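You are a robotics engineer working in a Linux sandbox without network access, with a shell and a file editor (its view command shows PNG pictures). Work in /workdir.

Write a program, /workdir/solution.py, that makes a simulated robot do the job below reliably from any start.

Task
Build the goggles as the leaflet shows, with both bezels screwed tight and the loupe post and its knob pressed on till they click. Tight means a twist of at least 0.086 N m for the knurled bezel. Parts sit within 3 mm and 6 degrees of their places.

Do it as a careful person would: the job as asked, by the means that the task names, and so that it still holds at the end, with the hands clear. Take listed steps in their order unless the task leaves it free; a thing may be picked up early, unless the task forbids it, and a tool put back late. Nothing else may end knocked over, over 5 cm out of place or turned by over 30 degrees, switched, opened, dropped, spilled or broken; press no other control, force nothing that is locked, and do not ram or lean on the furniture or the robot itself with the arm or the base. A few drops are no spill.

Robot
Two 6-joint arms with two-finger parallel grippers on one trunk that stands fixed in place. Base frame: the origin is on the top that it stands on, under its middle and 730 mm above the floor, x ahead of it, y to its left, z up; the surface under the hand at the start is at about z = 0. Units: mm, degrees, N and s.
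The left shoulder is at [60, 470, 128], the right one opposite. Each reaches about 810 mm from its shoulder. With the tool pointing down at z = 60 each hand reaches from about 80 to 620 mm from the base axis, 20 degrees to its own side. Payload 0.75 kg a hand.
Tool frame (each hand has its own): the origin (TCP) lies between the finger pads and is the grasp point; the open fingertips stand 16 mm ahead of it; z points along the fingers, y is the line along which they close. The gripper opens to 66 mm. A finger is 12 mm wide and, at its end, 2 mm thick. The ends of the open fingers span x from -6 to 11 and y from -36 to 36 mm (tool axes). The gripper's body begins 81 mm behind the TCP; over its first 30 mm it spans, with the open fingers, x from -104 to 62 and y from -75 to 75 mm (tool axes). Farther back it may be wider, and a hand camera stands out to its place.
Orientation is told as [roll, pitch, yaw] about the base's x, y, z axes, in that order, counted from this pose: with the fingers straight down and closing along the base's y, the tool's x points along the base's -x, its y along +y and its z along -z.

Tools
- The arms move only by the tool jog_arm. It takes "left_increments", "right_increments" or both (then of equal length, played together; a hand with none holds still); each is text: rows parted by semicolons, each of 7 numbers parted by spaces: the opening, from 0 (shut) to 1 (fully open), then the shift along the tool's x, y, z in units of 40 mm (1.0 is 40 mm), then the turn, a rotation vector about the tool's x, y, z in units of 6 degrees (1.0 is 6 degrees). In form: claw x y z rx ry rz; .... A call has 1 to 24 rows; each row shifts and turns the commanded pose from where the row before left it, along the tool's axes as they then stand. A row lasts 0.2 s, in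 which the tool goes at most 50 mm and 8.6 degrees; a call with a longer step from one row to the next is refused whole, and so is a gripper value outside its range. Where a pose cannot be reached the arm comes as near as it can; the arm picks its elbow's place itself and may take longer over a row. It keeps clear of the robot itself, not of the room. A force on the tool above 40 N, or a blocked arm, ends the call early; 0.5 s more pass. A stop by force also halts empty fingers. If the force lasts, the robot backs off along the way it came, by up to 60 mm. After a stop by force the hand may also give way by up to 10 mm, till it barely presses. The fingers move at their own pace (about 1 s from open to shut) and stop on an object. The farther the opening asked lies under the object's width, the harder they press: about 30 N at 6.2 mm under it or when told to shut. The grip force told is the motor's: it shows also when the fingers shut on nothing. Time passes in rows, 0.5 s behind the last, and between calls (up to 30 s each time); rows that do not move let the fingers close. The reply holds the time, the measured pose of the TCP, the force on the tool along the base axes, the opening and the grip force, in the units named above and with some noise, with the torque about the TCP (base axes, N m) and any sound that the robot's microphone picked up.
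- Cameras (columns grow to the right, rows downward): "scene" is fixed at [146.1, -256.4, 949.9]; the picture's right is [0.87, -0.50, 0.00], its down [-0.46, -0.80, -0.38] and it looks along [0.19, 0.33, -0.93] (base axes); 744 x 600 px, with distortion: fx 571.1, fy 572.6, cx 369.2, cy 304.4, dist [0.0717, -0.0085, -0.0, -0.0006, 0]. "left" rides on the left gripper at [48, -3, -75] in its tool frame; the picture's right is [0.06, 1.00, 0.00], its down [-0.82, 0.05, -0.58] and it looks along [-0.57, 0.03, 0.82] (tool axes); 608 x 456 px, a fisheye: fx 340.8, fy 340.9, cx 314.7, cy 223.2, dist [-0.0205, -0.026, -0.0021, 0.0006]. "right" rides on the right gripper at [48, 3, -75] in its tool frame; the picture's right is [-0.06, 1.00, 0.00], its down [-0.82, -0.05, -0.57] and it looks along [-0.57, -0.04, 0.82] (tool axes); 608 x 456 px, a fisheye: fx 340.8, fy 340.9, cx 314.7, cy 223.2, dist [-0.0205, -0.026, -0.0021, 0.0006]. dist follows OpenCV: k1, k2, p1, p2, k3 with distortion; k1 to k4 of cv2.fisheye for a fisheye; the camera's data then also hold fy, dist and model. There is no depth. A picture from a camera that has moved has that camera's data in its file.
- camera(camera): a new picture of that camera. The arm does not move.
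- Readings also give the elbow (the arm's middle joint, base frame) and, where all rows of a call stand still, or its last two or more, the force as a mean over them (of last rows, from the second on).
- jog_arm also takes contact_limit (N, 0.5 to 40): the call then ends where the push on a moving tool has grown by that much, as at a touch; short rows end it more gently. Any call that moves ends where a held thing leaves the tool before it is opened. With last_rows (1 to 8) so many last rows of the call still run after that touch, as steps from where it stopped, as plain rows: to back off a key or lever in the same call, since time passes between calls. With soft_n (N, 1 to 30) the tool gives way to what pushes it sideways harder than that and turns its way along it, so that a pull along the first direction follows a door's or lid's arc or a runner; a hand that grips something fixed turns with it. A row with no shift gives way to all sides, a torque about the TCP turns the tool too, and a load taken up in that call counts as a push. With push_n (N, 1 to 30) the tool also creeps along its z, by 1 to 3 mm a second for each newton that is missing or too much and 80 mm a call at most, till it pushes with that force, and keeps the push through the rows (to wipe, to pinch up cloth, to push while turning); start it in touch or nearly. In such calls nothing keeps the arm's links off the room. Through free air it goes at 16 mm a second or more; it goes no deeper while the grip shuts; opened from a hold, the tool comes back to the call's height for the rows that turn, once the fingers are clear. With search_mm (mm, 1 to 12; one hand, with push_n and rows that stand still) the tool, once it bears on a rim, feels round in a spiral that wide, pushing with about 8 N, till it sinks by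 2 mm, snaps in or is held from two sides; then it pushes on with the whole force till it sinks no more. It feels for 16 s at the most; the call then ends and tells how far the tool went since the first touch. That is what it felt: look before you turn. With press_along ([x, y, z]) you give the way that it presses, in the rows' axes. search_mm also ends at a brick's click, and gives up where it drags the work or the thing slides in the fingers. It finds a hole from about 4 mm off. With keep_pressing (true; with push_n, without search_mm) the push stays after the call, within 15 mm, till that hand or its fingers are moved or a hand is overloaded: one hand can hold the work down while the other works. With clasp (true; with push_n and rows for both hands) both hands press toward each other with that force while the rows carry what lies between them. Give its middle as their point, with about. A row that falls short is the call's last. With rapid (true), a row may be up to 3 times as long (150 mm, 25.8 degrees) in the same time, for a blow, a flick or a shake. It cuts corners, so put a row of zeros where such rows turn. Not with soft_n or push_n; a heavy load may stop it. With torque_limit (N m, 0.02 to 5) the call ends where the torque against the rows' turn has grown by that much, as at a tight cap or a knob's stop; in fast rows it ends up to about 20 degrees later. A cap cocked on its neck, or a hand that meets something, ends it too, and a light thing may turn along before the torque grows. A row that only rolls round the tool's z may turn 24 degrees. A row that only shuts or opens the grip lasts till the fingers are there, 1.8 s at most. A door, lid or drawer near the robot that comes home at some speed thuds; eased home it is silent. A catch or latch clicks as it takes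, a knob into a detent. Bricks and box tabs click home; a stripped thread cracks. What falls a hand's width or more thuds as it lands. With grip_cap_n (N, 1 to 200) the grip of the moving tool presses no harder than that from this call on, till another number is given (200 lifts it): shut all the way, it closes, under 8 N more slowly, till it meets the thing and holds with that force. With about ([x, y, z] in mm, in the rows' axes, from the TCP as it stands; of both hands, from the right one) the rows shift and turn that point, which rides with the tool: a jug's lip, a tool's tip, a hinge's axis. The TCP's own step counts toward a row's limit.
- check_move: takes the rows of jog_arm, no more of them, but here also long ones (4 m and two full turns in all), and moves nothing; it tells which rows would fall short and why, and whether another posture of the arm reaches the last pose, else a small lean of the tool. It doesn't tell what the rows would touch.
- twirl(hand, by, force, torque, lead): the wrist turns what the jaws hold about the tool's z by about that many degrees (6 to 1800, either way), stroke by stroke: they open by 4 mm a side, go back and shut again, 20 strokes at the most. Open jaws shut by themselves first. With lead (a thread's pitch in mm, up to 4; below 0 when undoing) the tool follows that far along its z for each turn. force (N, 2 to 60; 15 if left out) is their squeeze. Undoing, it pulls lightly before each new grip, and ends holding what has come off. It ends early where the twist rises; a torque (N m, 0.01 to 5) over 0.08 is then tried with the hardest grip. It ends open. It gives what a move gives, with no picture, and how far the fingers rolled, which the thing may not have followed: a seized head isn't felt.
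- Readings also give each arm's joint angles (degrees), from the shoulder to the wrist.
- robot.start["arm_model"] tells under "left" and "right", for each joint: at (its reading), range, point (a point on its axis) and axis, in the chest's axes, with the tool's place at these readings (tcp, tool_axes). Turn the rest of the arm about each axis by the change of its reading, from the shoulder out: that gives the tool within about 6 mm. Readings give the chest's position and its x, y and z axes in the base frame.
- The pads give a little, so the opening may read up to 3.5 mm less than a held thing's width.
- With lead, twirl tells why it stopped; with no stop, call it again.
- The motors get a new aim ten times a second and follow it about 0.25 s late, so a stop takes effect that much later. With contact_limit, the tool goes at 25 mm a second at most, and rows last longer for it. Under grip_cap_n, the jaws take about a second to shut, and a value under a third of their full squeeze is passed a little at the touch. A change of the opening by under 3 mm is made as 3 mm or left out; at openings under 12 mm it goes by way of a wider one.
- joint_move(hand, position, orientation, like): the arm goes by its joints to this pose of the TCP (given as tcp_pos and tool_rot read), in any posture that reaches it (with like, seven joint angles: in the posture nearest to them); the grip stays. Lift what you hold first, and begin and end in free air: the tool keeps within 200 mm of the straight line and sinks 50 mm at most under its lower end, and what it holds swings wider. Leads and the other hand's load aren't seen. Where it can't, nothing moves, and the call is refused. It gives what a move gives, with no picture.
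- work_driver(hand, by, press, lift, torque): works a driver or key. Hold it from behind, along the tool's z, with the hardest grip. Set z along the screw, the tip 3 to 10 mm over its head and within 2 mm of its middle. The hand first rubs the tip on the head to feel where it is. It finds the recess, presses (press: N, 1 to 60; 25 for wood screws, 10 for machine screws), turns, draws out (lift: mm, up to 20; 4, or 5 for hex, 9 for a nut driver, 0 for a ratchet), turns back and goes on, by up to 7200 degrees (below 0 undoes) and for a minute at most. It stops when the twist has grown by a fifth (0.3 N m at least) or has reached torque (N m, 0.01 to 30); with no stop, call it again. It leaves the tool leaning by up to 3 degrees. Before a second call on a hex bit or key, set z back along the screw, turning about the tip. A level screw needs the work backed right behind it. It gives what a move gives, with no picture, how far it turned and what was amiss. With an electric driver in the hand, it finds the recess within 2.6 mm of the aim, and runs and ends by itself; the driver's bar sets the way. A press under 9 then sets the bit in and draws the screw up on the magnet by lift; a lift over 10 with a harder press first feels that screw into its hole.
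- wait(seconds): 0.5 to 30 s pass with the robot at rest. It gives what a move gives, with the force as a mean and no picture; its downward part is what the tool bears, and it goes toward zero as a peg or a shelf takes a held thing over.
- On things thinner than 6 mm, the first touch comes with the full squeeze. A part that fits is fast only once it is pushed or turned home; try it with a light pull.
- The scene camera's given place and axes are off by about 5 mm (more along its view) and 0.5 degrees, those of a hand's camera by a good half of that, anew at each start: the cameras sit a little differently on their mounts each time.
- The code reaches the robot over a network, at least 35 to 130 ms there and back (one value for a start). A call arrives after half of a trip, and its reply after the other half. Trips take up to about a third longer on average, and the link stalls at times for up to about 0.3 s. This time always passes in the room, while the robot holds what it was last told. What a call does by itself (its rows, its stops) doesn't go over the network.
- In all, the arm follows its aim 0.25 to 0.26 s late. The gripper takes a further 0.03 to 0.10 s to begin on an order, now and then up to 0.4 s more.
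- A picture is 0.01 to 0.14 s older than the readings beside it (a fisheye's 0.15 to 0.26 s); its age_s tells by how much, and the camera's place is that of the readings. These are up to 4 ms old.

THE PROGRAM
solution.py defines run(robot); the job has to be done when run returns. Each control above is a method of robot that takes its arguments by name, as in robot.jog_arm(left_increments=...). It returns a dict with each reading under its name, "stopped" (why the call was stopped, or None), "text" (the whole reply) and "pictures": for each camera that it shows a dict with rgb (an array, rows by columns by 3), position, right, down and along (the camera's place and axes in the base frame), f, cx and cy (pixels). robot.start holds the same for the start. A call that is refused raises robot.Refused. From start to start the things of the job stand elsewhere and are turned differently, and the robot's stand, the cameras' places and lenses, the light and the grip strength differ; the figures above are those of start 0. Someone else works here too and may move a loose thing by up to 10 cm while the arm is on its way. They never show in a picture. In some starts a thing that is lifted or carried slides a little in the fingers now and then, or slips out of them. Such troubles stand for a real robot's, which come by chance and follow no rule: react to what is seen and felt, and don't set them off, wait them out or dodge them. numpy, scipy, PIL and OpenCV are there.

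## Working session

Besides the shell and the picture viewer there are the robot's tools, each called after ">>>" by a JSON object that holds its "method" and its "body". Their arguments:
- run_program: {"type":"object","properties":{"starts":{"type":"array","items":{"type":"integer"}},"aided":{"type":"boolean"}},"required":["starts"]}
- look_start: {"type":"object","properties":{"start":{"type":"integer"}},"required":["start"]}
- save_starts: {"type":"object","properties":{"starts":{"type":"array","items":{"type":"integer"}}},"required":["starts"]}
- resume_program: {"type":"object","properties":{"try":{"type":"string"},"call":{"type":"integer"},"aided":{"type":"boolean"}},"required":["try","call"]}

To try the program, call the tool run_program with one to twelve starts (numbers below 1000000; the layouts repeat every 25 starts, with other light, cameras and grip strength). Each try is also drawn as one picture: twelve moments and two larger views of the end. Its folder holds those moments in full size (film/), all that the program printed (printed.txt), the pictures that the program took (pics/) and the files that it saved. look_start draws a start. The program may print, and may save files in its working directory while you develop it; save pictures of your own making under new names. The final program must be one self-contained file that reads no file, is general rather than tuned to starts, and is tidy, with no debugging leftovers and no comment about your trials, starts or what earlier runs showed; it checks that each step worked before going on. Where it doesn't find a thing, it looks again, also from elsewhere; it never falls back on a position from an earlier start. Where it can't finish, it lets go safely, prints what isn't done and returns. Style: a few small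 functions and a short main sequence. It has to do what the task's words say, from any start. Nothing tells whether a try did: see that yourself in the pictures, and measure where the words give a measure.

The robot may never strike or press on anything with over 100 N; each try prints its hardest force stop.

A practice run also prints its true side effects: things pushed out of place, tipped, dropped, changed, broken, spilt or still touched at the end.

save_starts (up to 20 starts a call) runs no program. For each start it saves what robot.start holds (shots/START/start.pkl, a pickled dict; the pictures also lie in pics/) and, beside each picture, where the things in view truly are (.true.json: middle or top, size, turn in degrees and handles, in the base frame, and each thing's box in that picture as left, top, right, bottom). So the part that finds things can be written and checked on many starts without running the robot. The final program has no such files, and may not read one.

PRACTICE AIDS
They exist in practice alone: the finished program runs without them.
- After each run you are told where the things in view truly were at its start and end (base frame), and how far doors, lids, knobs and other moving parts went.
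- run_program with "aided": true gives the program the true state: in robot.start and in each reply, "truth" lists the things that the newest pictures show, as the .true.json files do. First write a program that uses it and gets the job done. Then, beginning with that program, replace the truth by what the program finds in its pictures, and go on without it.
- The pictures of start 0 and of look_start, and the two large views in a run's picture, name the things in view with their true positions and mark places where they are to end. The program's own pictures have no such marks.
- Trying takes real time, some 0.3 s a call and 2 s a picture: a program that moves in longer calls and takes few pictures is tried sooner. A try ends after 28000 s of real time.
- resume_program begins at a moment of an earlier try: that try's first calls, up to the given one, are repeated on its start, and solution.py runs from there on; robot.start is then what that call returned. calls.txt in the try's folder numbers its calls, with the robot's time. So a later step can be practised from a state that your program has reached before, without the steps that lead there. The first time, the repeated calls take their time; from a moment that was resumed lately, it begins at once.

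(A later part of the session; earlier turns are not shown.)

View /workdir/pics/m.png

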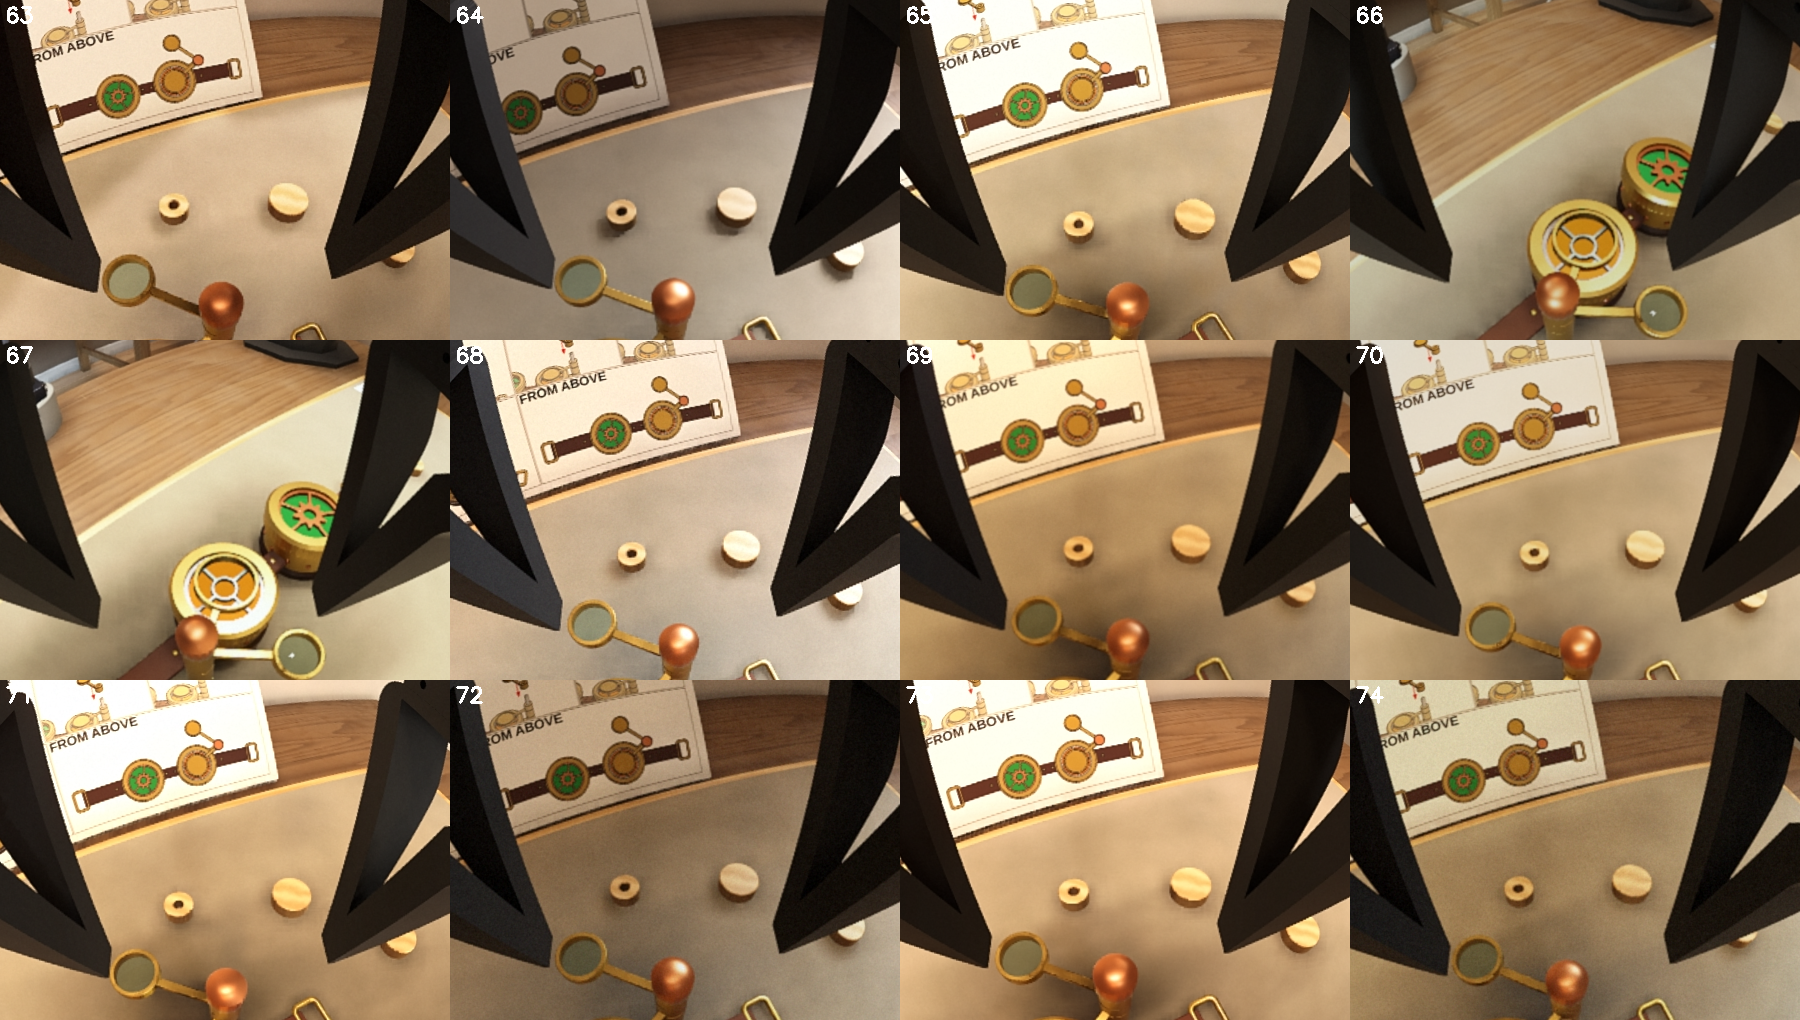

